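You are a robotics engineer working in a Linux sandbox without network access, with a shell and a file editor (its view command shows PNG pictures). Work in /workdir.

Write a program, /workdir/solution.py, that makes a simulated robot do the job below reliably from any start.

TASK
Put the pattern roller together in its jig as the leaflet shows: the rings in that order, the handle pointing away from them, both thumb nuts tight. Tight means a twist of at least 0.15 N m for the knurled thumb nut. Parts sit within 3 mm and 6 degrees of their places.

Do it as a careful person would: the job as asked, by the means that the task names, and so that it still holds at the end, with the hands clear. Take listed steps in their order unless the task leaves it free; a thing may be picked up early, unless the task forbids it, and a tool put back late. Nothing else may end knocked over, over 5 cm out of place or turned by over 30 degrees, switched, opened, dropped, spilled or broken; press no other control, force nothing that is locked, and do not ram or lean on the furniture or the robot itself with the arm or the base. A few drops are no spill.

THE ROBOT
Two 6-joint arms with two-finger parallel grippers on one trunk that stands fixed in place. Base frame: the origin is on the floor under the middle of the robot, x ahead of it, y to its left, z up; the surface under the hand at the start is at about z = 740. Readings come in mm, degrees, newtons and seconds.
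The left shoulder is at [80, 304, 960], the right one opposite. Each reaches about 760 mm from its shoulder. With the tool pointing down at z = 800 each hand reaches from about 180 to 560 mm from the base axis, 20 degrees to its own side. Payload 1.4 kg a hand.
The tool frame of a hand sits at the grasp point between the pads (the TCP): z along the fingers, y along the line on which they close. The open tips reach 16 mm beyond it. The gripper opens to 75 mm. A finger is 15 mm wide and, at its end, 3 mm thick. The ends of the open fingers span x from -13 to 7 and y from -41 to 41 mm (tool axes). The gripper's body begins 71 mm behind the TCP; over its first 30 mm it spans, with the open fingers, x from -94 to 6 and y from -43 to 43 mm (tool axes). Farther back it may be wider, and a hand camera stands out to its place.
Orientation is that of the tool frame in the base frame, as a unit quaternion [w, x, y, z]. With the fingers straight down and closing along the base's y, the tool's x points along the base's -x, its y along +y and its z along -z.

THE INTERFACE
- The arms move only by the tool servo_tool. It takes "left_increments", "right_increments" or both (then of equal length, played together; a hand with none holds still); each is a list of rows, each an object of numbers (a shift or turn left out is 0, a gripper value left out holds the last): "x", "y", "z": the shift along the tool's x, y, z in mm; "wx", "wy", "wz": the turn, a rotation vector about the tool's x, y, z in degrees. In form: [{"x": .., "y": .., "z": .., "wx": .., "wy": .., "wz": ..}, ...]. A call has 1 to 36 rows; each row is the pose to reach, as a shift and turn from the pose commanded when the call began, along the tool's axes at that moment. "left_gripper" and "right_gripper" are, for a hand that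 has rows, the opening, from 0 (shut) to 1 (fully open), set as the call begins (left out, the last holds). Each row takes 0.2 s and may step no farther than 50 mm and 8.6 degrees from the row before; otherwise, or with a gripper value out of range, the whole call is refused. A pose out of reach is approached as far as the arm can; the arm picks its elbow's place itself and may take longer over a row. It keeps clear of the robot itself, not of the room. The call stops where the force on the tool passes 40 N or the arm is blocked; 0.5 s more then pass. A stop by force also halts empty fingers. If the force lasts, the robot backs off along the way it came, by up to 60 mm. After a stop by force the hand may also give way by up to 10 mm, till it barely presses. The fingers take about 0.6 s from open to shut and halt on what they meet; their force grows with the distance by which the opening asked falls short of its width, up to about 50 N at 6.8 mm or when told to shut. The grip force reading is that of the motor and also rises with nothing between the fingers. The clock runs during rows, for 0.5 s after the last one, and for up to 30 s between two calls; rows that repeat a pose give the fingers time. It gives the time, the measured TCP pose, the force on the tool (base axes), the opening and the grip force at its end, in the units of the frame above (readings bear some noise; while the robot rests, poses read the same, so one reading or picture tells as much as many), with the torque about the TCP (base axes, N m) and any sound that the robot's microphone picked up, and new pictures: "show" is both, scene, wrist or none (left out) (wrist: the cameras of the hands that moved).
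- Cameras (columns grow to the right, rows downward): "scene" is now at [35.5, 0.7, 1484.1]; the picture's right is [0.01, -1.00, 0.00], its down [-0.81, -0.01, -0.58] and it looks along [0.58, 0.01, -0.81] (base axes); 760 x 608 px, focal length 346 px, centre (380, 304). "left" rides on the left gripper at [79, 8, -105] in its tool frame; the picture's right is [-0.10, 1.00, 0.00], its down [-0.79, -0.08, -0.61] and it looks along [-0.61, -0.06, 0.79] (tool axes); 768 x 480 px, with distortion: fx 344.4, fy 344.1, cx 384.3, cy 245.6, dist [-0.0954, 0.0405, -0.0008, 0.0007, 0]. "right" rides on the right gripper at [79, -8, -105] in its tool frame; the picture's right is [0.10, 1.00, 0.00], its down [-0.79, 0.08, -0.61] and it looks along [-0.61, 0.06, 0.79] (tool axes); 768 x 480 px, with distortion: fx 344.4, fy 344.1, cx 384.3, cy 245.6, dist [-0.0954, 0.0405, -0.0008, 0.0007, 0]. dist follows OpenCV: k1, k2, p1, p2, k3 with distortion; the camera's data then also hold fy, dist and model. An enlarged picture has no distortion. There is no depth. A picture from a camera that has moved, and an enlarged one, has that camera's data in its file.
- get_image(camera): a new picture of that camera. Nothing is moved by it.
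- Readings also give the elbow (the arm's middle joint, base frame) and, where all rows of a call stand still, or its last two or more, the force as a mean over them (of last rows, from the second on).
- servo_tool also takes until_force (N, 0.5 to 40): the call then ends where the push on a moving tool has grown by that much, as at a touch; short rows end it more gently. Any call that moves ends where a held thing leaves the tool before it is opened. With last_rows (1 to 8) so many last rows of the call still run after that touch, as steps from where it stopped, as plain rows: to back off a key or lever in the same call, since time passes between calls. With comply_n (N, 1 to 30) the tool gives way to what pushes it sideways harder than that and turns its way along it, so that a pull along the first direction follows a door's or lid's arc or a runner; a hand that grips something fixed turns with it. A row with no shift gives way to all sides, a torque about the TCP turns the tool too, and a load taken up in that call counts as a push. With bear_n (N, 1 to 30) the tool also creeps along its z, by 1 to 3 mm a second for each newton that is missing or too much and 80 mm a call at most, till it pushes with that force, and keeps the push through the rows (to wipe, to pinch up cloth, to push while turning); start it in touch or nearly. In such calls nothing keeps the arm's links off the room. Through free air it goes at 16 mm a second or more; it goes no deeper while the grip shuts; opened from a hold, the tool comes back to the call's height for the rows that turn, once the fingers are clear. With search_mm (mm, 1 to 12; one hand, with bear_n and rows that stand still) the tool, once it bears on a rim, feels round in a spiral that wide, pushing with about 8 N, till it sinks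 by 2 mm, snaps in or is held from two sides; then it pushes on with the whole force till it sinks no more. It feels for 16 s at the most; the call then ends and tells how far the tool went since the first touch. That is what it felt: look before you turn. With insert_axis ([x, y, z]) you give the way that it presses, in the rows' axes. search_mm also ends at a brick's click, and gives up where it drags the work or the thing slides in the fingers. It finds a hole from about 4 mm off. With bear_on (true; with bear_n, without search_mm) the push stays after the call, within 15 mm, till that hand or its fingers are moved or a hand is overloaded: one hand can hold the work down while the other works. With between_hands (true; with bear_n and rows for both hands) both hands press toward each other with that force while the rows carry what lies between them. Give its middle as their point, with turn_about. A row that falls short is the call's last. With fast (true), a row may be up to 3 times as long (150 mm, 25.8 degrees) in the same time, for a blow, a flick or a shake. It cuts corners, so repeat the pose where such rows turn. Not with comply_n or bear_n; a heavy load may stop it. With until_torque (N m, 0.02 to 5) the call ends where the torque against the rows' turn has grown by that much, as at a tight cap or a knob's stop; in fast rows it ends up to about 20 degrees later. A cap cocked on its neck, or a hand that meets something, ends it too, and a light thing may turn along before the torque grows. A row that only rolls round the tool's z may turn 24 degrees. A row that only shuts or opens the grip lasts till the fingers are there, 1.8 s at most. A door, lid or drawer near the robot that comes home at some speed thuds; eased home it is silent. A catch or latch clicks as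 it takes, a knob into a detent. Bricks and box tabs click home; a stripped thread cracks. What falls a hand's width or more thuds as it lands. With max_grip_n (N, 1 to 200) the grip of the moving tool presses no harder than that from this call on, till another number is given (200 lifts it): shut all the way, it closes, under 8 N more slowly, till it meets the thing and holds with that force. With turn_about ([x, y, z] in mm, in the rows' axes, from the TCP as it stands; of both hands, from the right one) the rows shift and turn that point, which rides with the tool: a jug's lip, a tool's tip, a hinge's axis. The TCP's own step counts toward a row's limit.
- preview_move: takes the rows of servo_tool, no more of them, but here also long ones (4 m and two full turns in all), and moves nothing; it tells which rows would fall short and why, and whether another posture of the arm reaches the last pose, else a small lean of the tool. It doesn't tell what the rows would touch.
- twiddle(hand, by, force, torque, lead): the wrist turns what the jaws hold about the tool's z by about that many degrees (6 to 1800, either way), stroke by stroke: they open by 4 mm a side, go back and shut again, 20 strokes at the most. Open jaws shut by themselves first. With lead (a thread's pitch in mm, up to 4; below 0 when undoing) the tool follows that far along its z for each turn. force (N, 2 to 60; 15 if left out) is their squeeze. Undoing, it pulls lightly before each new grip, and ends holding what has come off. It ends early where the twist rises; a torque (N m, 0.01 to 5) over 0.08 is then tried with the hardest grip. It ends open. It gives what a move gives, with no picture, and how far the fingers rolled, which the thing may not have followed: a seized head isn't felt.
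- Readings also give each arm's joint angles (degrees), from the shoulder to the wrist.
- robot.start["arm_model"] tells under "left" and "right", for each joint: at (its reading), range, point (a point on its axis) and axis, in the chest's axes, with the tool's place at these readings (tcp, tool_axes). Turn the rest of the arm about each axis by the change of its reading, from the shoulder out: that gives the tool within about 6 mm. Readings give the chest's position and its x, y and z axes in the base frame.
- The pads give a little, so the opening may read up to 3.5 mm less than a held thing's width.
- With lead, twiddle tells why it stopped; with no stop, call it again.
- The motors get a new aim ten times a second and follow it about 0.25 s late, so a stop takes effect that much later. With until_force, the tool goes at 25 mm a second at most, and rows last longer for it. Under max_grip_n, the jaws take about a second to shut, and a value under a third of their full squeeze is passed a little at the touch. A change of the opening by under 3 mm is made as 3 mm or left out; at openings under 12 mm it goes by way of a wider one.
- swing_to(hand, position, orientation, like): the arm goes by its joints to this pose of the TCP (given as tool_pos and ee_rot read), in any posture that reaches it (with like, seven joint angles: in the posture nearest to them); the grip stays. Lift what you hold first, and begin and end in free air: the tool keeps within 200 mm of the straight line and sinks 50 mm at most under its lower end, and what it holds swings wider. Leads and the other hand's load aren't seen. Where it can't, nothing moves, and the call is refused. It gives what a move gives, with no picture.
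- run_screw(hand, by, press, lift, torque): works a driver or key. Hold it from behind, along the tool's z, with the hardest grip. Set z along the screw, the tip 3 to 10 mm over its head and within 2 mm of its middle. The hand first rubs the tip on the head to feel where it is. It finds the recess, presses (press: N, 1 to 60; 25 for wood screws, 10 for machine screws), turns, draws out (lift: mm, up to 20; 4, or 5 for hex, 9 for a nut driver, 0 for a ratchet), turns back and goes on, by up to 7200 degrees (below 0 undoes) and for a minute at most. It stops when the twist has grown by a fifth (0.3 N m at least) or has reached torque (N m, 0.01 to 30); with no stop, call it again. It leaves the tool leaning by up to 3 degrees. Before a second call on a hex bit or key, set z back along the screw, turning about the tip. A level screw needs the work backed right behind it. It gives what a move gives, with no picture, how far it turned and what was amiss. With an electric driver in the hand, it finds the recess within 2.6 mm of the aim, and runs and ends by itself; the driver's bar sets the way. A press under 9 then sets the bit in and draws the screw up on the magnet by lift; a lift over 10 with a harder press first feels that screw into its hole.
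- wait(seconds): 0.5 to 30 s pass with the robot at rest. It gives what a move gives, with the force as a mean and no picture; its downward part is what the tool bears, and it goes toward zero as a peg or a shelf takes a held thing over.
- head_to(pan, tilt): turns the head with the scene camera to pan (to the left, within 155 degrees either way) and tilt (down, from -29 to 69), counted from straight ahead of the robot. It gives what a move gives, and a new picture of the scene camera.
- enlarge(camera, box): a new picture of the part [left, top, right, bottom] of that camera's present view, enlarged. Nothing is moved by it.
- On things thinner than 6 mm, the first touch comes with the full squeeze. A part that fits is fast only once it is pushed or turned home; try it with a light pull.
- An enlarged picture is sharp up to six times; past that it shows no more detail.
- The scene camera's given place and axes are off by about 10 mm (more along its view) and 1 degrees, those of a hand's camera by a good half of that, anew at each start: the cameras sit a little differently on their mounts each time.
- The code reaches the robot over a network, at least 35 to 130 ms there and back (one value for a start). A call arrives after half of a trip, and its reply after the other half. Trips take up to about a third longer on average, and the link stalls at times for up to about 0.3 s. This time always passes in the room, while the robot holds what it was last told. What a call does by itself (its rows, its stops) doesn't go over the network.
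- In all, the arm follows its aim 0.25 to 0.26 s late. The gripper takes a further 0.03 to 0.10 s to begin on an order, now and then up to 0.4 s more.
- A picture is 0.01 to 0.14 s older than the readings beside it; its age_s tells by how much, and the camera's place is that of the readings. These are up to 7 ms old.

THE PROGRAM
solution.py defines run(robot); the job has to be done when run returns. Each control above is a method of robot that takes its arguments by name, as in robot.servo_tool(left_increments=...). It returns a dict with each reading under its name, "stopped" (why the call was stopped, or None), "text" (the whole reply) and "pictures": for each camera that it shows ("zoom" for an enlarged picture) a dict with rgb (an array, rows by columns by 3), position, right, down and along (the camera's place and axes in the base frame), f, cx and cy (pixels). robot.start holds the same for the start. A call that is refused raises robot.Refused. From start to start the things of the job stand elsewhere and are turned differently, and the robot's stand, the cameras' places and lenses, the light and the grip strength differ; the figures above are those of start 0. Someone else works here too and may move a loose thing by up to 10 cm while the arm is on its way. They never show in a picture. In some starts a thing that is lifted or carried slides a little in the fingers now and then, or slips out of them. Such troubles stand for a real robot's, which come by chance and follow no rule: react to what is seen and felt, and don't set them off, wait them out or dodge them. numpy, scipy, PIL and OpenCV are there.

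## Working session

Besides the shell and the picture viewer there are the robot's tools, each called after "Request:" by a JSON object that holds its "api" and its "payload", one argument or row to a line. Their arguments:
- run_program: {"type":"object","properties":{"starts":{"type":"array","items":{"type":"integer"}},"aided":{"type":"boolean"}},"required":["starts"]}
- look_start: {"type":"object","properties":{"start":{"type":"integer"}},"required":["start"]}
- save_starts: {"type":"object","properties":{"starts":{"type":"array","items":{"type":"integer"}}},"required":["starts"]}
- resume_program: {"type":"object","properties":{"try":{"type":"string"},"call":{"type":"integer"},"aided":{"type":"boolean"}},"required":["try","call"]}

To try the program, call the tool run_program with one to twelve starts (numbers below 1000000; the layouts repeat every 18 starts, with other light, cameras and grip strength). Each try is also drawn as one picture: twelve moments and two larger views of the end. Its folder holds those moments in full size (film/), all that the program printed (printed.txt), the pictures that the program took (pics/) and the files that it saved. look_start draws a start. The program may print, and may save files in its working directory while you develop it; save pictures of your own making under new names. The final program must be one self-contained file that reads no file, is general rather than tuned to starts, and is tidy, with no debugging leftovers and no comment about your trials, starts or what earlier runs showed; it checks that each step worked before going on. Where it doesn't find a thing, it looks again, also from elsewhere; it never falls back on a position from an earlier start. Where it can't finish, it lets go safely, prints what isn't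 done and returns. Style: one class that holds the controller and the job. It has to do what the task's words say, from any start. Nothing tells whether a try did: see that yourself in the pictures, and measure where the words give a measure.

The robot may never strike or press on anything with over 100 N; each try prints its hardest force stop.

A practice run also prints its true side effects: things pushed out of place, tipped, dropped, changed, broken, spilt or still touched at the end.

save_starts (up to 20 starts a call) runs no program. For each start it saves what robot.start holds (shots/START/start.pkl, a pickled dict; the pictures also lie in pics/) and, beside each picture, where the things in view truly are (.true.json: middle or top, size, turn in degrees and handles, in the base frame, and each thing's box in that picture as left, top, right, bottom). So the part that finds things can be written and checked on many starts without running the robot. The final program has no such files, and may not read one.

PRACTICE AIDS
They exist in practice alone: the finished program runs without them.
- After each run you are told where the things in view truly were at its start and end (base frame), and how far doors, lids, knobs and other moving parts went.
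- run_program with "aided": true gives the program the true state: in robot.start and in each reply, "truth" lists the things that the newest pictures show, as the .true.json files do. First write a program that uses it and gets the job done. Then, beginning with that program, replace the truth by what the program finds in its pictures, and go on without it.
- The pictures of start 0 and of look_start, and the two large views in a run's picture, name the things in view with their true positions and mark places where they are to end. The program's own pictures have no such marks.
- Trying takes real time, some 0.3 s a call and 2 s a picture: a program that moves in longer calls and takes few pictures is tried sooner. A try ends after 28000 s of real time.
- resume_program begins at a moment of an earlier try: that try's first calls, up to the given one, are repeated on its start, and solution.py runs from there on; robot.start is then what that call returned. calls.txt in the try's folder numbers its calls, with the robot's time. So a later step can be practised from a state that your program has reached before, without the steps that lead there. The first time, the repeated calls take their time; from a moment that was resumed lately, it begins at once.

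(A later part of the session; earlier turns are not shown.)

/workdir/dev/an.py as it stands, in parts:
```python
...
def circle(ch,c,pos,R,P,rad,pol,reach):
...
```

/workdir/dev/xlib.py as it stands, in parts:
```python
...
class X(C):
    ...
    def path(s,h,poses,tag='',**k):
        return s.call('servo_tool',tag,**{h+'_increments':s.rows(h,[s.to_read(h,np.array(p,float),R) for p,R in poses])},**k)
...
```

Request:
{"api": "run_program", "payload": {
  "starts": [25,27,28,29,30,31,32,33,34,35],
  "aided": true
}}

```text
start 25: the program ran to its end; ended at 51 s after 48 calls; force stops 0; side effects: none; picture: runs/011_start25/film.png
truly, at the start (base frame, mm): white bush middle [336.0, 51.0, 756.0], turned -164.0 degrees; teal pattern ring middle [477.0, 314.0, 760.0], turned -19.0 degrees; yellow pattern ring middle [604.0, 58.0, 760.0], turned 163.0 degrees; pink pattern ring middle [546.0, 125.0, 760.0], turned 77.0 degrees; pink pattern ring middle [450.0, 110.0, 760.0], turned -90.0 degrees; teal pattern ring middle [555.0, 323.0, 760.0], turned -73.0 degrees; yellow pattern ring middle [376.0, 153.0, 760.0], turned -82.0 degrees; white bush middle [535.0, -108.0, 756.0], turned 166.0 degrees; black sleeve middle [402.0, -290.0, 774.0], turned -67.0 degrees; black sleeve middle [597.0, -328.0, 774.0], turned 93.0 degrees; wooden handle middle [572.0, -204.0, 764.0], turned 5.0 degrees; side plate middle [450.0, -230.0, 761.0], turned -87.0 degrees; knurled thumb nut middle [369.0, -33.0, 759.0], turned -77.0 degrees; knurled thumb nut middle [584.0, -126.0, 759.0], turned -39.0 degrees
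truly, at the end (base frame, mm): white bush middle [336.0, 51.0, 756.0], turned -164.0 degrees; teal pattern ring middle [477.0, 314.0, 760.0], turned -19.0 degrees; yellow pattern ring middle [604.0, 58.0, 760.0], turned 163.0 degrees; pink pattern ring middle [546.0, 125.0, 760.0], turned 77.0 degrees; pink pattern ring middle [450.0, 110.0, 760.0], turned -90.0 degrees; teal pattern ring middle [555.0, 323.0, 760.0], turned -73.0 degrees; yellow pattern ring middle [376.0, 153.0, 760.0], turned -82.0 degrees; white bush middle [535.0, -108.0, 756.0], turned 166.0 degrees; black sleeve middle [402.0, -290.0, 774.0], turned -67.0 degrees; black sleeve middle [597.0, -328.0, 774.0], turned 93.0 degrees; wooden handle middle [572.0, -204.0, 764.0], turned 5.0 degrees; side plate middle [450.0, -230.0, 761.0], turned -87.0 degrees; knurled thumb nut middle [369.0, -33.0, 759.0], turned -77.0 degrees; knurled thumb nut middle [584.0, -126.0, 759.0], turned -39.0 degrees

start 27: the program ran to its end; ended at 53 s after 46 calls; force stops 0; side effects: none; picture: runs/011_start27/film.png
truly, at the start (base frame, mm): white bush middle [559.0, 215.0, 756.0], turned 131.0 degrees; teal pattern ring middle [507.0, 436.0, 760.0], turned -73.0 degrees; yellow pattern ring middle [511.0, 149.0, 760.0], turned -90.0 degrees; pink pattern ring middle [577.0, 277.0, 760.0], turned 85.0 degrees; pink pattern ring middle [619.0, 207.0, 760.0], turned -128.0 degrees; teal pattern ring middle [420.0, 431.0, 760.0], turned 139.0 degrees; yellow pattern ring middle [439.0, 283.0, 760.0], turned 53.0 degrees; white bush middle [622.0, 77.0, 756.0], turned 31.0 degrees; black sleeve middle [438.0, -138.0, 774.0], turned -144.0 degrees; black sleeve middle [429.0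, -90.0, 774.0], turned -49.0 degrees; wooden handle middle [358.0, -119.0, 752.0], turned -92.0 degrees; side plate middle [500.0, -130.0, 761.0], turned -87.0 degrees; knurled thumb nut middle [562.0, -67.0, 759.0], turned 77.0 degrees; knurled thumb nut middle [663.0, -61.0, 759.0], turned -117.0 degrees; roller frame middle [570.0, 90.0, 823.0], turned -90.0 degrees; roller project board middle [535.0, 70.0, 753.0], turned -90.0 degrees
truly, at the end (base frame, mm): white bush middle [559.0, 215.0, 756.0], turned 131.0 degrees; teal pattern ring middle [507.0, 436.0, 760.0], turned -73.0 degrees; yellow pattern ring middle [511.0, 149.0, 760.0], turned -90.0 degrees; pink pattern ring middle [577.0, 277.0, 760.0], turned 85.0 degrees; pink pattern ring middle [619.0, 207.0, 760.0], turned -128.0 degrees; teal pattern ring middle [420.0, 431.0, 760.0], turned 139.0 degrees; yellow pattern ring middle [439.0, 283.0, 760.0], turned 53.0 degrees; white bush middle [622.0, 77.0, 756.0], turned 31.0 degrees; black sleeve middle [438.0, -138.0, 774.0], turned -144.0 degrees; black sleeve middle [429.0, -90.0, 774.0], turned -49.0 degrees; wooden handle middle [358.0, -119.0, 752.0], turned -92.0 degrees; side plate middle [500.0, -130.0, 761.0], turned -87.0 degrees; knurled thumb nut middle [562.0, -67.0, 759.0], turned 77.0 degrees; knurled thumb nut middle [663.0, -61.0, 759.0], turned -117.0 degrees

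start 28: the program ran to its end; ended at 50 s after 46 calls; force stops 0; side effects: none; picture: runs/011_start28/film.png
truly, at the start (base frame, mm): white bush middle [287.0, -65.0, 756.0], turned -72.0 degrees; teal pattern ring middle [293.0, 318.0, 760.0], turned 14.0 degrees; yellow pattern ring middle [527.0, 142.0, 760.0], turned 45.0 degrees; pink pattern ring middle [510.0, 289.0, 760.0], turned 116.0 degrees; pink pattern ring middle [292.0, 113.0, 760.0], turned 31.0 degrees; teal pattern ring middle [560.0, 365.0, 760.0], turned -142.0 degrees; yellow pattern ring middle [365.0, 295.0, 760.0], turned 149.0 degrees; white bush middle [389.0, 130.0, 756.0], turned 130.0 degrees; black sleeve middle [516.0, -93.0, 774.0], turned 14.0 degrees; black sleeve middle [454.0, -111.0, 774.0], turned -17.0 degrees; wooden handle middle [525.0, -268.0, 764.0], turned -44.0 degrees; side plate middle [400.0, -130.0, 761.0], turned -87.0 degrees; knurled thumb nut middle [529.0, -6.0, 759.0], turned 78.0 degrees; knurled thumb nut middle [379.0, 83.0, 759.0], turned 61.0 degrees; roller frame middle [470.0, 90.0, 823.0], turned -90.0 degrees; roller project board middle [435.0, 70.0, 753.0], turned -90.0 degrees
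truly, at the end (base frame, mm): white bush middle [287.0, -65.0, 756.0], turned -72.0 degrees; teal pattern ring middle [293.0, 318.0, 760.0], turned 14.0 degrees; yellow pattern ring middle [527.0, 142.0, 760.0], turned 45.0 degrees; pink pattern ring middle [510.0, 289.0, 760.0], turned 116.0 degrees; pink pattern ring middle [292.0, 113.0, 760.0], turned 31.0 degrees; teal pattern ring middle [560.0, 365.0, 760.0], turned -142.0 degrees; yellow pattern ring middle [365.0, 295.0, 760.0], turned 149.0 degrees; white bush middle [389.0, 130.0, 756.0], turned 130.0 degrees; black sleeve middle [516.0, -93.0, 774.0], turned 14.0 degrees; black sleeve middle [454.0, -111.0, 774.0], turned -17.0 degrees; wooden handle middle [525.0, -268.0, 764.0], turned -44.0 degrees; side plate middle [400.0, -130.0, 761.0], turned -87.0 degrees; knurled thumb nut middle [529.0, -6.0, 759.0], turned 78.0 degrees; knurled thumb nut middle [379.0, 83.0, 759.0], turned 61.0 degrees

start 29: the program ran to its end; ended at 54 s after 46 calls; force stops 0; side effects: none; picture: runs/011_start29/film.png
truly, at the start (base frame, mm): white bush middle [588.0, 149.0, 756.0], turned -172.0 degrees; teal pattern ring middle [340.0, 310.0, 760.0], turned 121.0 degrees; yellow pattern ring middle [350.0, 81.0, 760.0], turned -49.0 degrees; pink pattern ring middle [553.0, 239.0, 760.0], turned -19.0 degrees; pink pattern ring middle [345.0, 166.0, 760.0], turned -106.0 degrees; teal pattern ring middle [622.0, 260.0, 760.0], turned 41.0 degrees; yellow pattern ring middle [423.0, 231.0, 760.0], turned -135.0 degrees; white bush middle [419.0, 75.0, 756.0], turned -90.0 degrees; black sleeve middle [604.0, -284.0, 774.0], turned 138.0 degrees; black sleeve middle [319.0,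 -159.0, 762.0], turned 155.0 degrees; wooden handle middle [510.0, -181.0, 764.0], turned -93.0 degrees; side plate middle [450.0, -180.0, 761.0], turned -87.0 degrees; knurled thumb nut middle [531.0, -43.0, 759.0], turned 34.0 degrees; knurled thumb nut middle [477.0, 1.0, 759.0], turned -86.0 degrees; roller project board middle [485.0, 20.0, 753.0], turned -90.0 degrees; roller frame middle [520.0, 40.0, 823.0], turned -90.0 degrees
truly, at the end (base frame, mm): white bush middle [588.0, 149.0, 756.0], turned -172.0 degrees; teal pattern ring middle [340.0, 310.0, 760.0], turned 121.0 degrees; yellow pattern ring middle [350.0, 81.0, 760.0], turned -49.0 degrees; pink pattern ring middle [553.0, 239.0, 760.0], turned -19.0 degrees; pink pattern ring middle [345.0, 166.0, 760.0], turned -106.0 degrees; teal pattern ring middle [622.0, 260.0, 760.0], turned 41.0 degrees; yellow pattern ring middle [423.0, 231.0, 760.0], turned -135.0 degrees; white bush middle [419.0, 75.0, 756.0], turned -90.0 degrees; black sleeve middle [604.0, -284.0, 774.0], turned 138.0 degrees; black sleeve middle [319.0, -159.0, 762.0], turned 155.0 degrees; wooden handle middle [510.0, -181.0, 764.0], turned -93.0 degrees; side plate middle [450.0, -180.0, 761.0], turned -87.0 degrees; knurled thumb nut middle [531.0, -43.0, 759.0], turned 34.0 degrees; knurled thumb nut middle [477.0, 1.0, 759.0], turned -86.0 degrees

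start 30: the program ran to its end; ended at 52 s after 46 calls; force stops 0; side effects: none; picture: runs/011_start30/film.png
truly, at the start (base frame, mm): white bush middle [607.0, 92.0, 756.0], turned -57.0 degrees; teal pattern ring middle [380.0, 391.0, 760.0], turned 22.0 degrees; yellow pattern ring middle [337.0, 29.0, 760.0], turned 9.0 degrees; pink pattern ring middle [503.0, 181.0, 760.0], turned 119.0 degrees; pink pattern ring middle [455.0, 111.0, 760.0], turned -13.0 degrees; teal pattern ring middle [465.0, 316.0, 760.0], turned 104.0 degrees; yellow pattern ring middle [378.0, 188.0, 760.0], turned -166.0 degrees; white bush middle [613.0, -81.0, 756.0], turned -8.0 degrees; black sleeve middle [554.0, -265.0, 774.0], turned -116.0 degrees; black sleeve middle [603.0, -255.0, 774.0], turned -172.0 degrees; wooden handle middle [530.0, -319.0, 764.0], turned -173.0 degrees; side plate middle [450.0, -180.0, 761.0], turned -87.0 degrees; knurled thumb nut middle [472.0, -63.0, 759.0], turned -49.0 degrees; knurled thumb nut middle [563.0, -22.0, 759.0], turned 143.0 degrees; roller frame middle [520.0, 40.0, 823.0], turned -90.0 degrees; roller project board middle [485.0, 20.0, 753.0], turned -90.0 degrees
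truly, at the end (base frame, mm): white bush middle [607.0, 92.0, 756.0], turned -57.0 degrees; teal pattern ring middle [380.0, 391.0, 760.0], turned 22.0 degrees; yellow pattern ring middle [337.0, 29.0, 760.0], turned 9.0 degrees; pink pattern ring middle [503.0, 181.0, 760.0], turned 119.0 degrees; pink pattern ring middle [455.0, 111.0, 760.0], turned -13.0 degrees; teal pattern ring middle [465.0, 316.0, 760.0], turned 104.0 degrees; yellow pattern ring middle [378.0, 188.0, 760.0], turned -166.0 degrees; white bush middle [613.0, -81.0, 756.0], turned -8.0 degrees; black sleeve middle [554.0, -265.0, 774.0], turned -116.0 degrees; black sleeve middle [603.0, -255.0, 774.0], turned -172.0 degrees; wooden handle middle [530.0, -319.0, 764.0], turned -173.0 degrees; side plate middle [450.0, -180.0, 761.0], turned -87.0 degrees; knurled thumb nut middle [472.0, -63.0, 759.0], turned -49.0 degrees; knurled thumb nut middle [563.0, -22.0, 759.0], turned 143.0 degrees

start 31: the program ran to its end; ended at 53 s after 46 calls; force stops 0; side effects: none; picture: runs/011_start31/film.png
truly, at the start (base frame, mm): white bush middle [402.0, 162.0, 756.0], turned 17.0 degrees; teal pattern ring middle [459.0, 438.0, 760.0], turned -20.0 degrees; yellow pattern ring middle [537.0, 174.0, 760.0], turned 79.0 degrees; pink pattern ring middle [447.0, 245.0, 760.0], turned -4.0 degrees; pink pattern ring middle [551.0, 251.0, 760.0], turned -167.0 degrees; teal pattern ring middle [543.0, 377.0, 760.0], turned -30.0 degrees; yellow pattern ring middle [307.0, 244.0, 760.0], turned -130.0 degrees; white bush middle [393.0, 114.0, 756.0], turned -114.0 degrees; black sleeve middle [465.0, -255.0, 774.0], turned -57.0 degrees; black sleeve middle [557.0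, -279.0, 774.0], turned 140.0 degrees; wooden handle middle [469.0, -154.0, 764.0], turned -78.0 degrees; side plate middle [400.0, -130.0, 761.0], turned -87.0 degrees; knurled thumb nut middle [374.0, -24.0, 759.0], turned 137.0 degrees; knurled thumb nut middle [506.0, -31.0, 759.0], turned 85.0 degrees; roller frame middle [470.0, 90.0, 823.0], turned -90.0 degrees; roller project board middle [435.0, 70.0, 753.0], turned -90.0 degrees
truly, at the end (base frame, mm): white bush middle [402.0, 162.0, 756.0], turned 17.0 degrees; teal pattern ring middle [459.0, 438.0, 760.0], turned -20.0 degrees; yellow pattern ring middle [537.0, 174.0, 760.0], turned 79.0 degrees; pink pattern ring middle [447.0, 245.0, 760.0], turned -4.0 degrees; pink pattern ring middle [551.0, 251.0, 760.0], turned -167.0 degrees; teal pattern ring middle [543.0, 377.0, 760.0], turned -30.0 degrees; yellow pattern ring middle [307.0, 244.0, 760.0], turned -130.0 degrees; white bush middle [393.0, 114.0, 756.0], turned -114.0 degrees; black sleeve middle [465.0, -255.0, 774.0], turned -57.0 degrees; black sleeve middle [557.0, -279.0, 774.0], turned 140.0 degrees; wooden handle middle [469.0, -154.0, 764.0], turned -78.0 degrees; side plate middle [400.0, -130.0, 761.0], turned -87.0 degrees; knurled thumb nut middle [374.0, -24.0, 759.0], turned 137.0 degrees; knurled thumb nut middle [506.0, -31.0, 759.0], turned 85.0 degrees

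start 32: the program ran to its end; ended at 53 s after 46 calls; force stops 0; side effects: none; picture: runs/011_start32/film.png
truly, at the start (base frame, mm): white bush middle [476.0, 144.0, 756.0], turned 34.0 degrees; teal pattern ring middle [357.0, 432.0, 760.0], turned 30.0 degrees; yellow pattern ring middle [241.0, 143.0, 760.0], turned 178.0 degrees; pink pattern ring middle [468.0, 280.0, 760.0], turned 37.0 degrees; pink pattern ring middle [237.0, 49.0, 760.0], turned 174.0 degrees; teal pattern ring middle [480.0, 384.0, 760.0], turned 124.0 degrees; yellow pattern ring middle [229.0, 290.0, 758.0], turned 78.0 degrees; white bush middle [326.0, 138.0, 756.0], turned 89.0 degrees; black sleeve middle [284.0, -202.0, 774.0], turned -146.0 degrees; black sleeve middle [300.0, -81.0, 774.0], turned -142.0 degrees; wooden handle middle [410.0, -131.0, 764.0], turned -93.0 degrees; side plate middle [350.0, -130.0, 761.0], turned -87.0 degrees; knurled thumb nut middle [304.0, 51.0, 759.0], turned -117.0 degrees; knurled thumb nut middle [290.0, -2.0, 759.0], turned -111.0 degrees; roller frame middle [420.0, 90.0, 823.0], turned -90.0 degrees; roller project board middle [385.0, 70.0, 753.0], turned -90.0 degrees
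truly, at the end (base frame, mm): white bush middle [476.0, 144.0, 756.0], turned 34.0 degrees; teal pattern ring middle [357.0, 432.0, 760.0], turned 30.0 degrees; yellow pattern ring middle [241.0, 143.0, 760.0], turned 178.0 degrees; pink pattern ring middle [468.0, 280.0, 760.0], turned 37.0 degrees; pink pattern ring middle [237.0, 49.0, 760.0], turned 174.0 degrees; teal pattern ring middle [480.0, 384.0, 760.0], turned 124.0 degrees; yellow pattern ring middle [229.0, 290.0, 758.0], turned 78.0 degrees; white bush middle [326.0, 138.0, 756.0], turned 89.0 degrees; black sleeve middle [284.0, -202.0, 774.0], turned -146.0 degrees; black sleeve middle [300.0, -81.0, 774.0], turned -142.0 degrees; wooden handle middle [410.0, -131.0, 764.0], turned -93.0 degrees; side plate middle [350.0, -130.0, 761.0], turned -87.0 degrees; knurled thumb nut middle [304.0, 51.0, 759.0], turned -117.0 degrees; knurled thumb nut middle [290.0, -2.0, 759.0], turned -111.0 degrees; teal t-shirt middle [579.0, -446.0, 772.0], its own corners (two of the hem, then the upper outer ends) [[491.0, -454.0, 742.0], [564.0, -441.0, 741.0], [624.0, -544.0, 741.0], [520.0, -370.0, 741.0]], the middle of its top edge [666.0, -469.0, 742.0], 21% lying open

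start 33: the program ran to its end; ended at 58 s after 48 calls; force stops 0; side effects: none; picture: runs/011_start33/film.png
truly, at the start (base frame, mm): white bush middle [611.0, 175.0, 756.0], turned 103.0 degrees; teal pattern ring middle [416.0, 399.0, 760.0], turned 145.0 degrees; yellow pattern ring middle [496.0, 216.0, 760.0], turned -180.0 degrees; pink pattern ring middle [579.0, 278.0, 760.0], turned 47.0 degrees; pink pattern ring middle [399.0, 206.0, 760.0], turned -116.0 degrees; teal pattern ring middle [597.0, 424.0, 760.0], turned -52.0 degrees; yellow pattern ring middle [329.0, 254.0, 757.0], turned 90.0 degrees; white bush middle [445.0, -45.0, 756.0], turned -167.0 degrees; black sleeve middle [475.0, -232.0, 774.0], turned -4.0 degrees; black sleeve middle [341.0, -100.0, 774.0], turned 105.0 degrees; wooden handle middle [510.0, -131.0, 764.0], turned -93.0 degrees; side plate middle [450.0, -130.0, 761.0], turned -87.0 degrees; knurled thumb nut middle [572.0, 28.0, 759.0], turned -116.0 degrees; knurled thumb nut middle [514.0, -10.0, 759.0], turned 71.0 degrees; roller project board middle [485.0, 70.0, 753.0], turned -90.0 degrees; roller frame middle [520.0, 90.0, 823.0], turned -90.0 degrees
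truly, at the end (base frame, mm): white bush middle [611.0, 175.0, 756.0], turned 103.0 degrees; teal pattern ring middle [416.0, 399.0, 760.0], turned 145.0 degrees; yellow pattern ring middle [496.0, 216.0, 760.0], turned -180.0 degrees; pink pattern ring middle [579.0, 278.0, 760.0], turned 47.0 degrees; pink pattern ring middle [399.0, 206.0, 760.0], turned -116.0 degrees; teal pattern ring middle [597.0, 424.0, 760.0], turned -52.0 degrees; yellow pattern ring middle [329.0, 254.0, 757.0], turned 90.0 degrees; white bush middle [445.0, -45.0, 756.0], turned -167.0 degrees; black sleeve middle [475.0, -232.0, 774.0], turned -4.0 degrees; black sleeve middle [341.0, -100.0, 774.0], turned 105.0 degrees; wooden handle middle [510.0, -131.0, 764.0], turned -93.0 degrees; side plate middle [450.0, -130.0, 761.0], turned -87.0 degrees; knurled thumb nut middle [572.0, 28.0, 759.0], turned -116.0 degrees; knurled thumb nut middle [514.0, -10.0, 759.0], turned 71.0 degrees

start 34: the program ran to its end; ended at 52 s after 46 calls; force stops 0; side effects: none; picture: runs/011_start34/film.png
truly, at the start (base frame, mm): white bush middle [250.0, 50.0, 756.0], turned 33.0 degrees; teal pattern ring middle [296.0, 155.0, 760.0], turned 176.0 degrees; yellow pattern ring middle [479.0, -3.0, 760.0], turned -178.0 degrees; pink pattern ring middle [359.0, 112.0, 760.0], turned 59.0 degrees; pink pattern ring middle [390.0, 20.0, 760.0], turned -176.0 degrees; teal pattern ring middle [514.0, 218.0, 760.0], turned -159.0 degrees; yellow pattern ring middle [228.0, 128.0, 757.0], turned -47.0 degrees; white bush middle [526.0, -219.0, 756.0], turned -33.0 degrees; black sleeve middle [451.0, -248.0, 774.0], turned -169.0 degrees; black sleeve middle [457.0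, -405.0, 774.0], turned 33.0 degrees; wooden handle middle [428.0, -355.0, 764.0], turned 171.0 degrees; side plate middle [350.0, -280.0, 761.0], turned -87.0 degrees; knurled thumb nut middle [334.0, -150.0, 759.0], turned 37.0 degrees; knurled thumb nut middle [454.0, -197.0, 759.0], turned 83.0 degrees; roller frame middle [420.0, -60.0, 823.0], turned -90.0 degrees; roller project board middle [385.0, -80.0, 753.0], turned -90.0 degrees
truly, at the end (base frame, mm): white bush middle [250.0, 50.0, 756.0], turned 33.0 degrees; teal pattern ring middle [296.0, 155.0, 760.0], turned 176.0 degrees; yellow pattern ring middle [479.0, -3.0, 760.0], turned -178.0 degrees; pink pattern ring middle [359.0, 112.0, 760.0], turned 59.0 degrees; pink pattern ring middle [390.0, 20.0, 760.0], turned -176.0 degrees; teal pattern ring middle [514.0, 218.0, 760.0], turned -159.0 degrees; yellow pattern ring middle [228.0, 128.0, 757.0], turned -47.0 degrees; white bush middle [526.0, -219.0, 756.0], turned -33.0 degrees; black sleeve middle [451.0, -248.0, 774.0], turned -169.0 degrees; black sleeve middle [457.0, -405.0, 774.0], turned 33.0 degrees; wooden handle middle [428.0, -355.0, 764.0], turned 171.0 degrees; side plate middle [350.0, -280.0, 761.0], turned -87.0 degrees; knurled thumb nut middle [334.0, -150.0, 759.0], turned 37.0 degrees; knurled thumb nut middle [454.0, -197.0, 759.0], turned 83.0 degrees; spotted cloth middle [582.0, 421.0, 755.0], its own corners [[718.0, 491.0, 741.0], [503.0, 501.0, 741.0], [455.0, 343.0, 741.0], [698.0, 353.0, 742.0]], 38% lying open

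start 35: the program ran to its end; ended at 52 s after 48 calls; force stops 0; side effects: none; picture: runs/011_start35/film.png
truly, at the start (base frame, mm): white bush middle [559.0, 134.0, 756.0], turned -25.0 degrees; teal pattern ring middle [294.0, 306.0, 760.0], turned 46.0 degrees; yellow pattern ring middle [297.0, 19.0, 760.0], turned 77.0 degrees; pink pattern ring middle [402.0, 220.0, 760.0], turned -105.0 degrees; pink pattern ring middle [422.0, 115.0, 760.0], turned 174.0 degrees; teal pattern ring middle [377.0, 409.0, 756.0], turned 46.0 degrees; yellow pattern ring middle [276.0, 188.0, 756.0], turned -77.0 degrees; white bush middle [571.0, -72.0, 756.0], turned 157.0 degrees; black sleeve middle [347.0, -178.0, 774.0], turned 94.0 degrees; black sleeve middle [512.0, -141.0, 774.0], turned 101.0 degrees; wooden handle middle [503.0, -232.0, 764.0], turned -165.0 degrees; side plate middle [400.0, -180.0, 761.0], turned -87.0 degrees; knurled thumb nut middle [469.0, -41.0, 759.0], turned 177.0 degrees; knurled thumb nut middle [581.0, -117.0, 759.0], turned -94.0 degrees; roller frame middle [470.0, 40.0, 823.0], turned -90.0 degrees; roller project board middle [435.0, 20.0, 753.0], turned -90.0 degrees
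truly, at the end (base frame, mm): white bush middle [559.0, 134.0, 756.0], turned -25.0 degrees; teal pattern ring middle [294.0, 306.0, 760.0], turned 46.0 degrees; yellow pattern ring middle [297.0, 19.0, 760.0], turned 77.0 degrees; pink pattern ring middle [402.0, 220.0, 760.0], turned -105.0 degrees; pink pattern ring middle [422.0, 115.0, 760.0], turned 174.0 degrees; teal pattern ring middle [377.0, 409.0, 756.0], turned 46.0 degrees; yellow pattern ring middle [276.0, 188.0, 756.0], turned -77.0 degrees; white bush middle [571.0, -72.0, 756.0], turned 157.0 degrees; black sleeve middle [347.0, -178.0, 774.0], turned 94.0 degrees; black sleeve middle [512.0, -141.0, 774.0], turned 101.0 degrees; wooden handle middle [503.0, -232.0, 764.0], turned -165.0 degrees; side plate middle [400.0, -180.0, 761.0], turned -87.0 degrees; knurled thumb nut middle [469.0, -41.0, 759.0], turned 177.0 degrees; knurled thumb nut middle [581.0, -117.0, 759.0], turned -94.0 degrees
```

```bash
cd /workdir; cat > dev/data.py <<'EOF'
import pickle,glob,json,numpy as np,cv2
def folder(s): return sorted(glob.glob(f'/workdir/runs/01[01]_start{s}'))[-1]
def load(s):
    f=folder(s); L=pickle.load(open(f+'/log.pkl','rb'))
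    files=sorted(glob.glob(f+'/pics/*_zoom.png')); i=0; out=[]; last=None
    for tag,r,k in L:
        if 'left_tool_pos' in r: last=r
        if 'zoom' in r.get('pictures',{}):
            p=r['pictures']['zoom']; p['rgb']=cv2.imread(files[i])[...,::-1].copy(); i+=1
            out.append((tag,p,last,k))
    return L,out
def truth(s):
    L=pickle.load(open(folder(s)+'/log.pkl','rb')); seen={}
    for tag,r,k in L:
        T=r.get('truth'); T=T['things'] if isinstance(T,dict) else T or []
        for t in T: seen[(t['name'],tuple(np.round(t['centre'],-0)))]=t
    return list(seen.values())
EOF
python3 - <<'EOF'
import sys;sys.path.insert(0,'/workdir/dev')
from data import *
ims=[]
for s in range(18,36):
    L,o=load(s); ims.append(cv2.resize([p for t,p,*_ in o if t=='leaflet'][0]['rgb'][60:560,80:680],None,fx=.55,fy=.55,interpolation=cv2.INTER_AREA))
    T=truth(s); b=[t for t in T if 'board' in t['name']][0]['centre']
    print(s,b,[(t['name'][:7],np.array(t['centre'])[:2]-b[:2],t.get('yaw'),t.get('size')) for t in T if any(n in t['name'] for n in('leaflet','cloth','shirt'))], {t['name'] for t in T if not any(n in t['name'] for n in('leaflet','cloth','shirt','ring','bush','sleeve','nut','frame','board','plate','handle'))})
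cv2.imwrite('pics/m.png',np.vstack([np.hstack(ims[i:i+6]) for i in (0,6,12)])[...,::-1])
t=[p for t,p,*_ in o if t=='tile']; print([(p['f'],p['cx'],p['cy'],p['position'],p['along']) for p in t])
print([{k:v for k,v in p.items() if k!='rgb'} for t,p,*_ in o if t.startswith(('view left','fingers left'))][:2]); print({k:v for k,v in L[0][1]['pictures']['left'].items()})
EOF
```

```text
18 [435.0, 120.0, 753.0] [('teal t-', array([ 194., -516.]), None, None)] set()
19 [485.0, 20.0, 753.0] [] set()
20 [435.0, -30.0, 753.0] [] set()
21 [385.0, -80.0, 753.0] [('spotted', array([197., 501.]), None, None)] set()
22 [485.0, 70.0, 753.0] [] set()
23 [385.0, 20.0, 753.0] [('teal t-', array([ 194., -516.]), None, None), ('spotted', array([197., 501.]), None, None)] set()
24 [435.0, 120.0, 753.0] [('teal t-', array([ 194., -516.]), None, None)] set()
25 [485.0, -30.0, 753.0] [] set()
26 [435.0, 20.0, 753.0] [('teal t-', array([ 194., -516.]), None, None)] set()
27 [535.0, 70.0, 753.0] [] set()
28 [435.0, 70.0, 753.0] [('teal t-', array([ 194., -516.]), None, None)] set()
29 [485.0, 20.0, 753.0] [] set()
30 [485.0, 20.0, 753.0] [] set()
31 [435.0, 70.0, 753.0] [] set()
32 [385.0, 70.0, 753.0] [('teal t-', array([ 194., -516.]), None, None)] set()
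33 [485.0, 70.0, 753.0] [] set()
34 [385.0, -80.0, 753.0] [('spotted', array([197., 501.]), None, None), ('roller ', array([297.,  94.]), -85.0, [420.0, 193.0, 265.0])] set()
35 [435.0, 20.0, 753.0] [('teal t-', array([ 194., -516.]), None, None)] set()
[(1503.4, 1520.0, 428.0, array([  34.6,    0. , 1483.1]), array([ 5.720e-01,  3.000e-04, -8.203e-01])), (1503.4, 760.0, 428.0, array([  34.6,    0. , 1483.1]), array([ 5.720e-01,  3.000e-04, -8.203e-01])), (1503.4, 0.0, 428.0, array([  34.6,    0. , 1483.1]), array([ 5.720e-01,  3.000e-04, -8.203e-01])), (1503.4, -760.0, 428.0, array([  34.6,    0. , 1483.1]), array([ 5.720e-01,  3.000e-04, -8.203e-01])), (1503.4, 1520.0, -180.0, array([  34.6,    0. , 1483.1]), array([ 5.720e-01,  3.000e-04, -8.203e-01])), (1503.4, 760.0, -180.0, array([  34.6,    0. , 1483.1]), array([ 5.720e-01,  3.000e-04, -8.203e-01])), (1503.4, 0.0, -180.0, array([  34.6,    0. , 1483.1]), array([ 5.720e-01,  3.000e-04, -8.203e-01])), (1503.4, -760.0, -180.0, array([  34.6,    0. , 1483.1]), array([ 5.720e-01,  3.000e-04, -8.203e-01]))]
[{'position': array([ 310.6,  220.3, 1066. ]), 'right': array([ 0.0995,  0.9947, -0.0272]), 'down': array([ 0.9175, -0.0811,  0.3894]), 'along': array([ 0.3851, -0.0637, -0.9206]), 'f': 325.8, 'cx': 385.2, 'cy': 244.9, 'age_s': 0.047}, {'position': array([ 310.6,  220.3, 1066. ]), 'right': array([ 0.0997,  0.9946, -0.0272]), 'down': array([ 0.9174, -0.0812,  0.3896]), 'along': array([ 0.3852, -0.0638, -0.9206]), 'f': 859.9, 'cx': 385.1, 'cy': 219.1, 'age_s': 0.037}]
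{'position': array([ 214.6,  168.9, 1101.9]), 'right': array([0.0984, 0.9952, 0.0024]), 'down': array([ 0.7855, -0.0792,  0.6138]), 'along': array([ 0.611 , -0.0585, -0.7895]), 'f': 344.4, 'cx': 384.3, 'cy': 245.6, 'fy': 344.1, 'dist': array([-0.0954,  0.0405, -0.0008,  0.0007,  0.    ]), 'model': 'radial', 'age_s': 0.035, 'rgb': None}
```

View /workdir/pics/m.png

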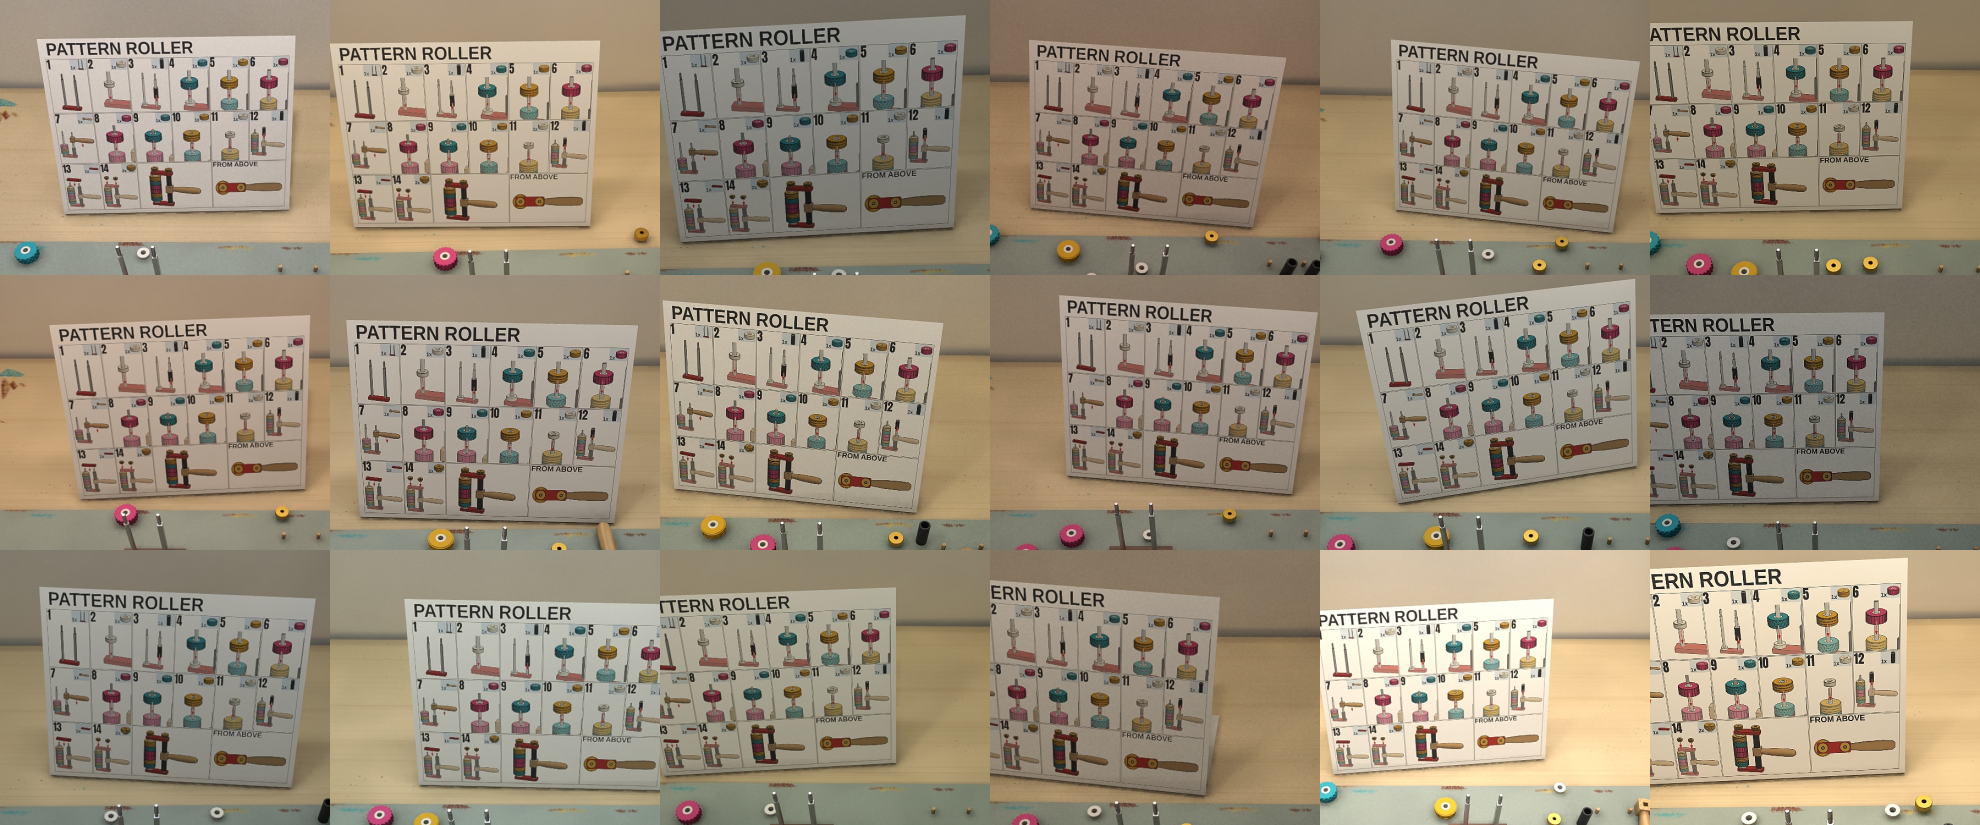

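```bash
mkdir -p /workdir/src; cd /workdir; cat > src/a_head.py <<'EOF'
"""Puts the pattern roller together in its jig.

Lengths are mm, angles degrees, poses 4 x 4 matrices. The world frame is the project board's: its origin
is the middle of the board's top, x points away from the robot and z up. A part's z runs along its hole.
"""
from types import SimpleNamespace as Record

import cv2
import numpy as np
from numpy.linalg import inv, norm
from scipy.spatial import ConvexHull
from scipy.spatial.transform import Rotation

EYE = np.eye(4)
UP = np.array([0., 0., 1.])


def turn(axis, angle):
    """Turns about x, y or z (0, 1 or 2) by one angle or an array of them."""
    angle = np.radians(angle)
    i, j = (axis + 1) % 3, (axis + 2) % 3
    pose = np.tile(EYE, np.shape(angle) + (1, 1))
    pose[..., i, i] = pose[..., j, j] = np.cos(angle)
    pose[..., j, i] = np.sin(angle)
    pose[..., i, j] = -np.sin(angle)
    return pose


def shift(*offset):
    """Shifts by a vector, an array of vectors, or x, y and z."""
    offset = np.asarray(offset[0] if len(offset) == 1 else offset, float)
    pose = np.tile(EYE, offset.shape[:-1] + (1, 1))
    pose[..., :3, 3] = offset
    return pose


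def nudge(step, pivot=(0, 0, 0)):
    """Shifts the pivot by step[:3] and turns about it by the rotation vector step[3:]."""
    pose = EYE.copy()
    pose[:3, :3] = Rotation.from_rotvec(step[3:], degrees=True).as_matrix()
    pose[:3, 3] = step[:3] + pivot - pose[:3, :3] @ pivot
    return pose


def gap(a, b):
    """The shift and rotation vector, in the outer frame, that lead from pose a to pose b."""
    spin = Rotation.from_matrix(b[..., :3, :3] @ np.swapaxes(a[..., :3, :3], -1, -2))
    return np.concatenate([b[..., :3, 3] - a[..., :3, 3], spin.as_rotvec(degrees=True)], -1)


def moved(pose, step):
    return nudge(step, pose[:3, 3]) @ pose


def carry(pose, points):
    return points @ np.swapaxes(pose[..., :3, :3], -1, -2) + pose[..., None, :3, 3]


def unit(vector):
    return vector / (norm(vector, axis=-1, keepdims=True) + 1e-12)


def loop(z, half_x, half_y=None, corner=0., at=(0, 0), sides=40):
    """A level circle, or a level rectangle with rounded corners."""
    if half_y is None:
        half_y = corner = half_x
    else:
        sides = 16 if corner else 4
    angle = (np.arange(sides) + .5) * 2 * np.pi / sides
    ray = np.c_[np.cos(angle), np.sin(angle)]
    flat = np.sign(ray) * [half_x - corner, half_y - corner] + corner * ray / np.cos(np.pi / sides) ** .67
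    return np.c_[flat + at, np.full(sides, float(z))]


def lathe(*profile, **options):
    return np.vstack([loop(z, radius, **options) for z, radius in profile])


def block(low, high, half_x, half_y, corner=0., at=(0, 0), bevel=0.):
    levels = ((low, bevel), (low + bevel, 0), (high - bevel, 0), (high, bevel))
    return np.vstack([loop(z, half_x - cut, half_y - cut, corner and corner - cut, at) for z, cut in levels])


def shape(solids, marks=(), step=2.5):
    """A union of convex solids, cut up into short edges. Marks are (loop, 1 on top or -1 beneath, weight)."""
    edges, planes = [], []
    for points in solids:
        hull = ConvexHull(points)
        planes.append(np.unique(hull.equations.round(5), axis=0))
        for face, neighbours in enumerate(hull.neighbors):
            for corner, other in enumerate(neighbours):
                one, two = hull.equations[[face, other], :3]
                if face < other and one @ two < .9999:
                    crease = one @ two < (.8 if max(abs(one[2]), abs(two[2])) > .999 else .45)
                    edges.append((*points[np.delete(hull.simplices[face], corner)], one, two, crease, 1.))
    for points, side, weight in marks:
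        edges += [(a, b, side * UP, side * UP, True, weight) for a, b in zip(points, np.roll(points, 1, 0))]
    pieces = [np.r_[a + (b - a) * (k + .5) / count, unit(b - a), one, two, crease, weight * norm(b - a) / count]
              for a, b, one, two, crease, weight in edges
              for count in [int(np.ceil(norm(b - a) / step))] for k in range(count)]
    pieces, corners = np.array(pieces), np.vstack(solids)
    skin = np.vstack([corners, pieces[:, :3]])
    balls = [np.r_[points.mean(0), norm(points - points.mean(0), axis=1).max()] for points in solids]
    return Record(planes=planes, balls=np.array(balls), corners=corners, solids=solids,
                  skin=skin[np.unique((skin / 3).round(), axis=0, return_index=True)[1]],
                  point=pieces[:, :3], along=pieces[:, 3:6], faces=pieces[:, 6:12].reshape(-1, 2, 3),
                  crease=pieces[:, 12] > 0, weight=pieces[:, 13])


def depth(form, points):
    """How far points lie outside a shape; below zero inside."""
    return np.min([(points @ planes[:, :3].T + planes[:, 3]).max(-1) for planes in form.planes], 0)


EOF
cat > src/b_models.py <<'EOF'
TABLE, FOOT, SHOULDER, TIP = -12., 8., 120., 142.
JIG = shift(35, 20, 0)
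ROUND_ROD, SQUARE_ROD = 25., -25.
LYING = turn(1, 90)


def both_faces(half, loops):
    return [(points + side * half * UP, side, weight) for side in (1, -1) for points, weight in loops]


BOARD_TOP = shape([block(-.01, 0, 150, 380)], step=10)
BOARD = shape([block(TABLE, 0, 150, 380)], step=8)
FITTINGS = shape([block(0, FOOT, 27, 52, at=JIG[:2, 3])])
FRAME = shape([lathe((FOOT, 4), (SHOULDER, 4), at=(0, ROUND_ROD), sides=32),
               block(FOOT, SHOULDER, 4, 4, at=(0, SQUARE_ROD))]
              + [lathe((SHOULDER, 3), (TIP - 1, 3), (TIP, 2), at=(0, y), sides=24) for y in (ROUND_ROD, SQUARE_ROD)],
              [(loop(FOOT + .1, 13, 38, 4), 1, 1)], step=2)
RING = shape([lathe((-8, 18.7), (-7, 19.8), (7, 19.8), (8, 18.7), sides=56)],
             both_faces(8, [(loop(0, 8.2), 3), (loop(0, 4.35), 3)]))
BUSH = shape([lathe((-4, 10.4), (-3.4, 11), (3.4, 11), (4, 10.4))], both_faces(4, [(loop(0, 4.75), 2)]), step=1.5)
SLEEVE = shape([lathe((-22, 8.6), (-21.6, 9), (21.6, 9), (22, 8.6))], both_faces(22, [(loop(0, 6.2), 1)]))
NUT = shape([lathe((-3, 11.3), (-2.3, 12.1), (6.3, 12.1), (7, 11.3)), lathe((-7, 7.5), (-3, 7.5))],
            both_faces(7, [(loop(0, 3.6), 2)]), step=1.5)
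PLATE = shape([block(-4, 4, 38, 13, 4)], both_faces(4, [(loop(0, 3.2, at=(x, 0), sides=24), 2) for x in (25, -25)]))
HANDLE = shape([block(-12, 12, 12, 12, 3), carry(LYING, lathe((12, 8), (70, 11), (108, 10), (114, 6), sides=32))],
               both_faces(12, [(loop(0, 4.3, 4.3), 2)]))


EOF
cat > src/c_vision.py <<'EOF'
class Roller:
    # ---------------------------------------------------------------- fitting shapes to pictures

    @staticmethod
    def project(view, points):
        """Pixels and distances of world points."""
        local = (points - view.pose[:3, 3]) @ view.pose[:3, :3]
        return local[..., :2] / np.maximum(local[..., 2:], 1) * view.f + view.centre, local[..., 2]

    @staticmethod
    def ray(view, pixels):
        flat = (np.asarray(pixels) - view.centre) / view.f
        return np.concatenate([flat, np.ones_like(flat[..., :1])], -1) @ view.pose[:3, :3].T

    def ground(self, view, pixels, height):
        """The points at this height that the pixels show."""
        ray, eye = self.ray(view, pixels), view.pose[:3, 3]
        return eye + ray * ((height - eye[2]) / np.minimum(ray[..., 2:], -1e-3))

    @staticmethod
    def sample(image, pixels):
        grid = pixels.reshape(-1, pixels.shape[-2], 2).astype(np.float32)
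        values = cv2.remap(image, grid, None, cv2.INTER_LINEAR, borderMode=cv2.BORDER_REPLICATE)
        return values.reshape(pixels.shape[:-1] + image.shape[2:])

    @staticmethod
    def hidden(eye, points, things, margin):
        """Which points lie behind the things, grown by the margin, as seen from the eye."""
        covered = np.zeros(len(points), bool)
        for form, pose in things:
            back = inv(pose)
            origin = carry(back, eye[None])[0]
            rays = carry(back, points) - origin
            length = norm(rays, axis=1)
            for planes, ball in zip(form.planes, form.balls):
                middle = ball[:3] - origin
                near = np.flatnonzero(middle @ middle - (rays @ middle / length) ** 2 < (ball[3] + 2) ** 2)
                slope = rays[near] @ planes[:, :3].T
                cross = (margin - planes[:, :3] @ origin - planes[:, 3]) / np.where(abs(slope) < 1e-9, 1e-9, slope)
                enter = np.where(slope < 0, cross, 0).max(1)
                leave = np.where(slope < 0, 1, cross).min(1)
                covered[near[enter < np.minimum(leave, 1)]] = True
        return covered

    def outline(self, view, things, screens=()):
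        """The edges of the things (pairs of shape and pose) that the view shows: points, directions, weights."""
        eye, found = view.pose[:3, 3], []
        for form, pose in things:
            sight = unit(carry(inv(pose), eye[None]) - form.point)
            facing = np.einsum('nkj,nj->nk', form.faces, sight)
            shown = (facing.max(1) > 0) & (form.crease | (facing.min(1) <= 0))
            shown &= ~(form.crease & (facing.min(1) > 0) & (facing.max(1) < .12))
            found.append(np.c_[carry(pose, form.point[shown]), form.along[shown] @ pose[:3, :3].T, form.weight[shown]])
        found = np.vstack(found)
        pixels, distance = self.project(view, found[:, :3])
        found = found[(distance > 20) & (pixels > 4).all(1) & (pixels < np.array(view.rgb.shape[1::-1]) - 5).all(1)]
        found = found[~self.hidden(eye, found[:, :3], things, -.08)]
        found = found[~self.hidden(eye, found[:, :3], screens, .6)]
        return found[:, :3], found[:, 3:6], found[:, 6]

    def across(self, view, points, along):
        """Pixels of edge points, the edges' normals in the picture, and how much they are foreshortened."""
        pixels, distance = self.project(view, points)
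        run = self.project(view, points + .1 * along)[0] - pixels
        return pixels, unit(run)[:, ::-1] * [1, -1], norm(run, axis=1) * 10 * distance / view.f

    @staticmethod
    def grain(view, scale):
        """The direction of the picture's edges as cosine and sine of twice their angle, at a reduced size."""
        if scale not in view.cache:
            small = cv2.resize(view.rgb, None, fx=1 / scale, fy=1 / scale, interpolation=cv2.INTER_AREA)
            small = cv2.GaussianBlur(np.log(small + 15), (0, 0), .7)
            dx, dy = cv2.Sobel(small, -1, 1, 0, scale=1 / 8), cv2.Sobel(small, -1, 0, 1, scale=1 / 8)
            xx, yy, xy = (dx * dx).sum(2), (dy * dy).sum(2), (dx * dy).sum(2)
            field = np.dstack([xx - yy, 2 * xy]) / (xx + yy + .05 ** 2)[..., None]
            view.cache[scale] = cv2.GaussianBlur(field, (0, 0), .6)
        return view.cache[scale]

    def seek(self, view, things, radius, screens=()):
        """Slides the things across the view, by up to the radius, to where the picture has their edges.

        Gives the score and the shift."""
        points, along, weight = self.outline(view, things, screens)
        if len(points) < 12:
            return 0., EYE
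        every = len(points) // 160 + 1
        points, along, weight = points[::every], along[::every], weight[::every]
        pixels, normal, seen = self.across(view, points, along)
        size = self.project(view, points.mean(0))[1] / view.f
        scale = int(np.clip(round(.4 / size), 1, 4))
        span = int(min(radius / size / scale + 1, 90))
        field = self.grain(view, scale)
        pattern = np.c_[normal[:, 0] ** 2 - normal[:, 1] ** 2, 2 * normal.prod(1)] * (weight * seen)[:, None]
        spots = ((pixels + .5) / scale - .5).round().astype(int)
        low, high = spots.min(0), spots.max(0) + 1
        template = np.zeros((*(high - low)[::-1], 2), np.float32)
        np.add.at(template, tuple((spots - low).T[::-1]), pattern / (weight @ seen))
        window = cv2.warpAffine(field, np.c_[np.eye(2), span - low], tuple(map(int, high - low + 2 * span)))
        _, score, _, best = cv2.minMaxLoc(cv2.matchTemplate(window, template, cv2.TM_CCORR))
        return score, shift(view.pose[:3, :2] @ (np.array(best) - span) * scale * size)

    def edges(self, view, pixels, normal, reach):
        """Offsets along the normals to the clearest edge within reach, and how clear it is (0 to 1)."""
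        offsets = np.arange(-reach - 2, reach + 2.1, .5 if reach < 5 else 1.)
        line = pixels[:, None] + normal[:, None] * offsets[:, None]
        side = normal[:, None, ::-1] * [1, -1]
        colour = sum(self.sample(view.rgb, line + k * side) for k in (-1.5, 0, 1.5)) / 3
        lag = 2 if reach < 5 else 1
        slope = norm(colour[:, 2 * lag:] - colour[:, :-2 * lag], axis=2)
        offsets, rows = offsets[lag:-lag], np.arange(len(pixels))
        peaks = (slope[:, 1:-1] >= slope[:, :-2]) & (slope[:, 1:-1] > slope[:, 2:])
        clear = slope / (slope + .12 * colour[:, lag:-lag].mean(2) + 4)
        best = (clear[:, 1:-1] * peaks * np.exp(-.5 * (offsets[1:-1] / reach) ** 2)).argmax(1) + 1
        before, top, after = slope[rows, best - 1], slope[rows, best], slope[rows, best + 1]
        between = np.clip((after - before) / (2 * (2 * top - before - after) + 1e-6), -.5, .5)
        strength = np.clip((clear[rows, best] - .2) / .35, 0, 1) * peaks[rows, best - 1]
        return offsets[best] + between * (offsets[1] - offsets[0]), strength

    def fit(self, views, things, pivot, slack, screens=(), reaches=(8, 5, 3, 2, 2)):
        """Moves the things, as one body, onto their edges in the views.

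        Slack is how far the six freedoms about the pivot may be off. Gives the motion, the share of the
        outline that was found and the information matrix."""
        step, prior = np.zeros(6), np.diag(1 / np.square(slack))
        information, share = np.zeros((6, 6)), 0.
        for reach in reaches:
            motion = nudge(step, pivot)
            placed = [(form, motion @ pose) for form, pose in things]
            rows = []
            for view in views:
                points, along, weight = self.outline(view, placed, screens)
                if len(points) < 8:
                    continue
                pixels, normal, seen = self.across(view, points, along)
                offset, strength = self.edges(view, pixels, normal, reach)
                distance = self.project(view, points)[1]
                pull = np.c_[normal, -(normal * (pixels - view.centre)).sum(1) / view.f] @ view.pose[:3, :3].T
                pull *= (view.f / distance)[:, None]
                twist = np.radians(np.cross(points - pivot - step[:3], pull))
                blur = np.hypot(.35, .04 * view.f / distance)
                rows.append(np.c_[pull, twist, offset, strength, weight * seen, blur])
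            if not rows:
                return EYE, 0., information
            rows = np.vstack(rows)
            slopes, (offset, strength, weight, blur) = rows[:, :6], rows[:, 6:].T
            change = np.zeros(6)
            for width in np.geomspace(reach, max(.5, reach / 4), 5):
                miss = offset - slopes @ change
                trust = strength * weight * min(.2, 60 / weight.sum()) / blur ** 2 / (1 + (miss / width) ** 2) ** 2
                information = slopes.T @ (slopes * trust[:, None])
                change = np.linalg.solve(information + prior, slopes.T @ (trust * offset) - prior @ step)
            step = step + change
            share = (strength * (abs(offset - slopes @ change) < 2.5 * blur)) @ weight / weight.sum()
        return nudge(step, pivot), share, information

EOF
cat > dev/lab.py <<'EOF'
import sys,glob,importlib,time
sys.path.insert(0,'/workdir/dev')
import numpy as np,cv2
np.set_printoptions(precision=2,suppress=True,linewidth=200)
src=''.join(open(f).read() for f in sorted(glob.glob('/workdir/src/[a-y]_*.py')))
open('/workdir/dev/core.py','w').write(src)
from core import *
import data
def draw(r,view,things,screens=(),im=None,col=(0,255,0),z=1):
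    if im is None: im=cv2.resize(np.clip(view.rgb,0,255).astype(np.uint8),None,fx=z,fy=z,interpolation=cv2.INTER_CUBIC)
    p,a,w=r.outline(view,things,screens)
    for u in r.project(view,p)[0]: cv2.circle(im,tuple((((u+.5)*z-.5)*16).astype(int)),12,col,-1,cv2.LINE_AA,4)
    return im
def show(ims,cols=1,name='m'):
    h=max(i.shape[0] for i in ims);w=max(i.shape[1] for i in ims)
    W=np.zeros((h*((len(ims)+cols-1)//cols),w*cols,3),np.uint8)
    for k,i in enumerate(ims): W[k//cols*h:k//cols*h+i.shape[0],k%cols*w:k%cols*w+i.shape[1]]=i if i.ndim==3 else i[...,None]
    cv2.imwrite(f'/workdir/pics/{name}.png',W[...,::-1])
def campose(p):
    T=np.eye(4);U,_,V=np.linalg.svd(np.array([p['right'],p['down'],p['along']]).T);T[:3,:3]=U@V;T[:3,3]=p['position'];return T
def mkview(p,pose=None): return Record(rgb=p['rgb'].astype(np.float32),f=p['f'],centre=np.array([p['cx'],p['cy']]),pose=campose(p) if pose is None else pose,cache={})
def mosaic(tiles):
    c=np.array([[p['cx'],p['cy']] for p in tiles]);centre=c.max(0);o=(centre-c).round().astype(int)
    im=np.zeros((o[:,1].max()+608,o[:,0].max()+760,3),np.float32)
    for p,(x,y) in zip(tiles,o): im[y:y+608,x:x+760]=p['rgb']
    return Record(rgb=im,f=tiles[0]['f'],centre=centre,pose=campose(tiles[0]),cache={})
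EOF
cat > dev/t1.py <<'EOF'
from lab import *
ims=[]
for s in (20,27,34):
    L,o=data.load(s); v=mosaic([p for t,p,*_ in o if t=='tile']); print(v.rgb.shape)
    ims.append(cv2.resize(v.rgb.astype(np.uint8),None,fx=.5,fy=.5,interpolation=cv2.INTER_AREA))
show(ims)
EOF
python3 dev/t1.py
```

```text
(1216, 3040, 3)
(1216, 2280, 3)
(1216, 2280, 3)
```

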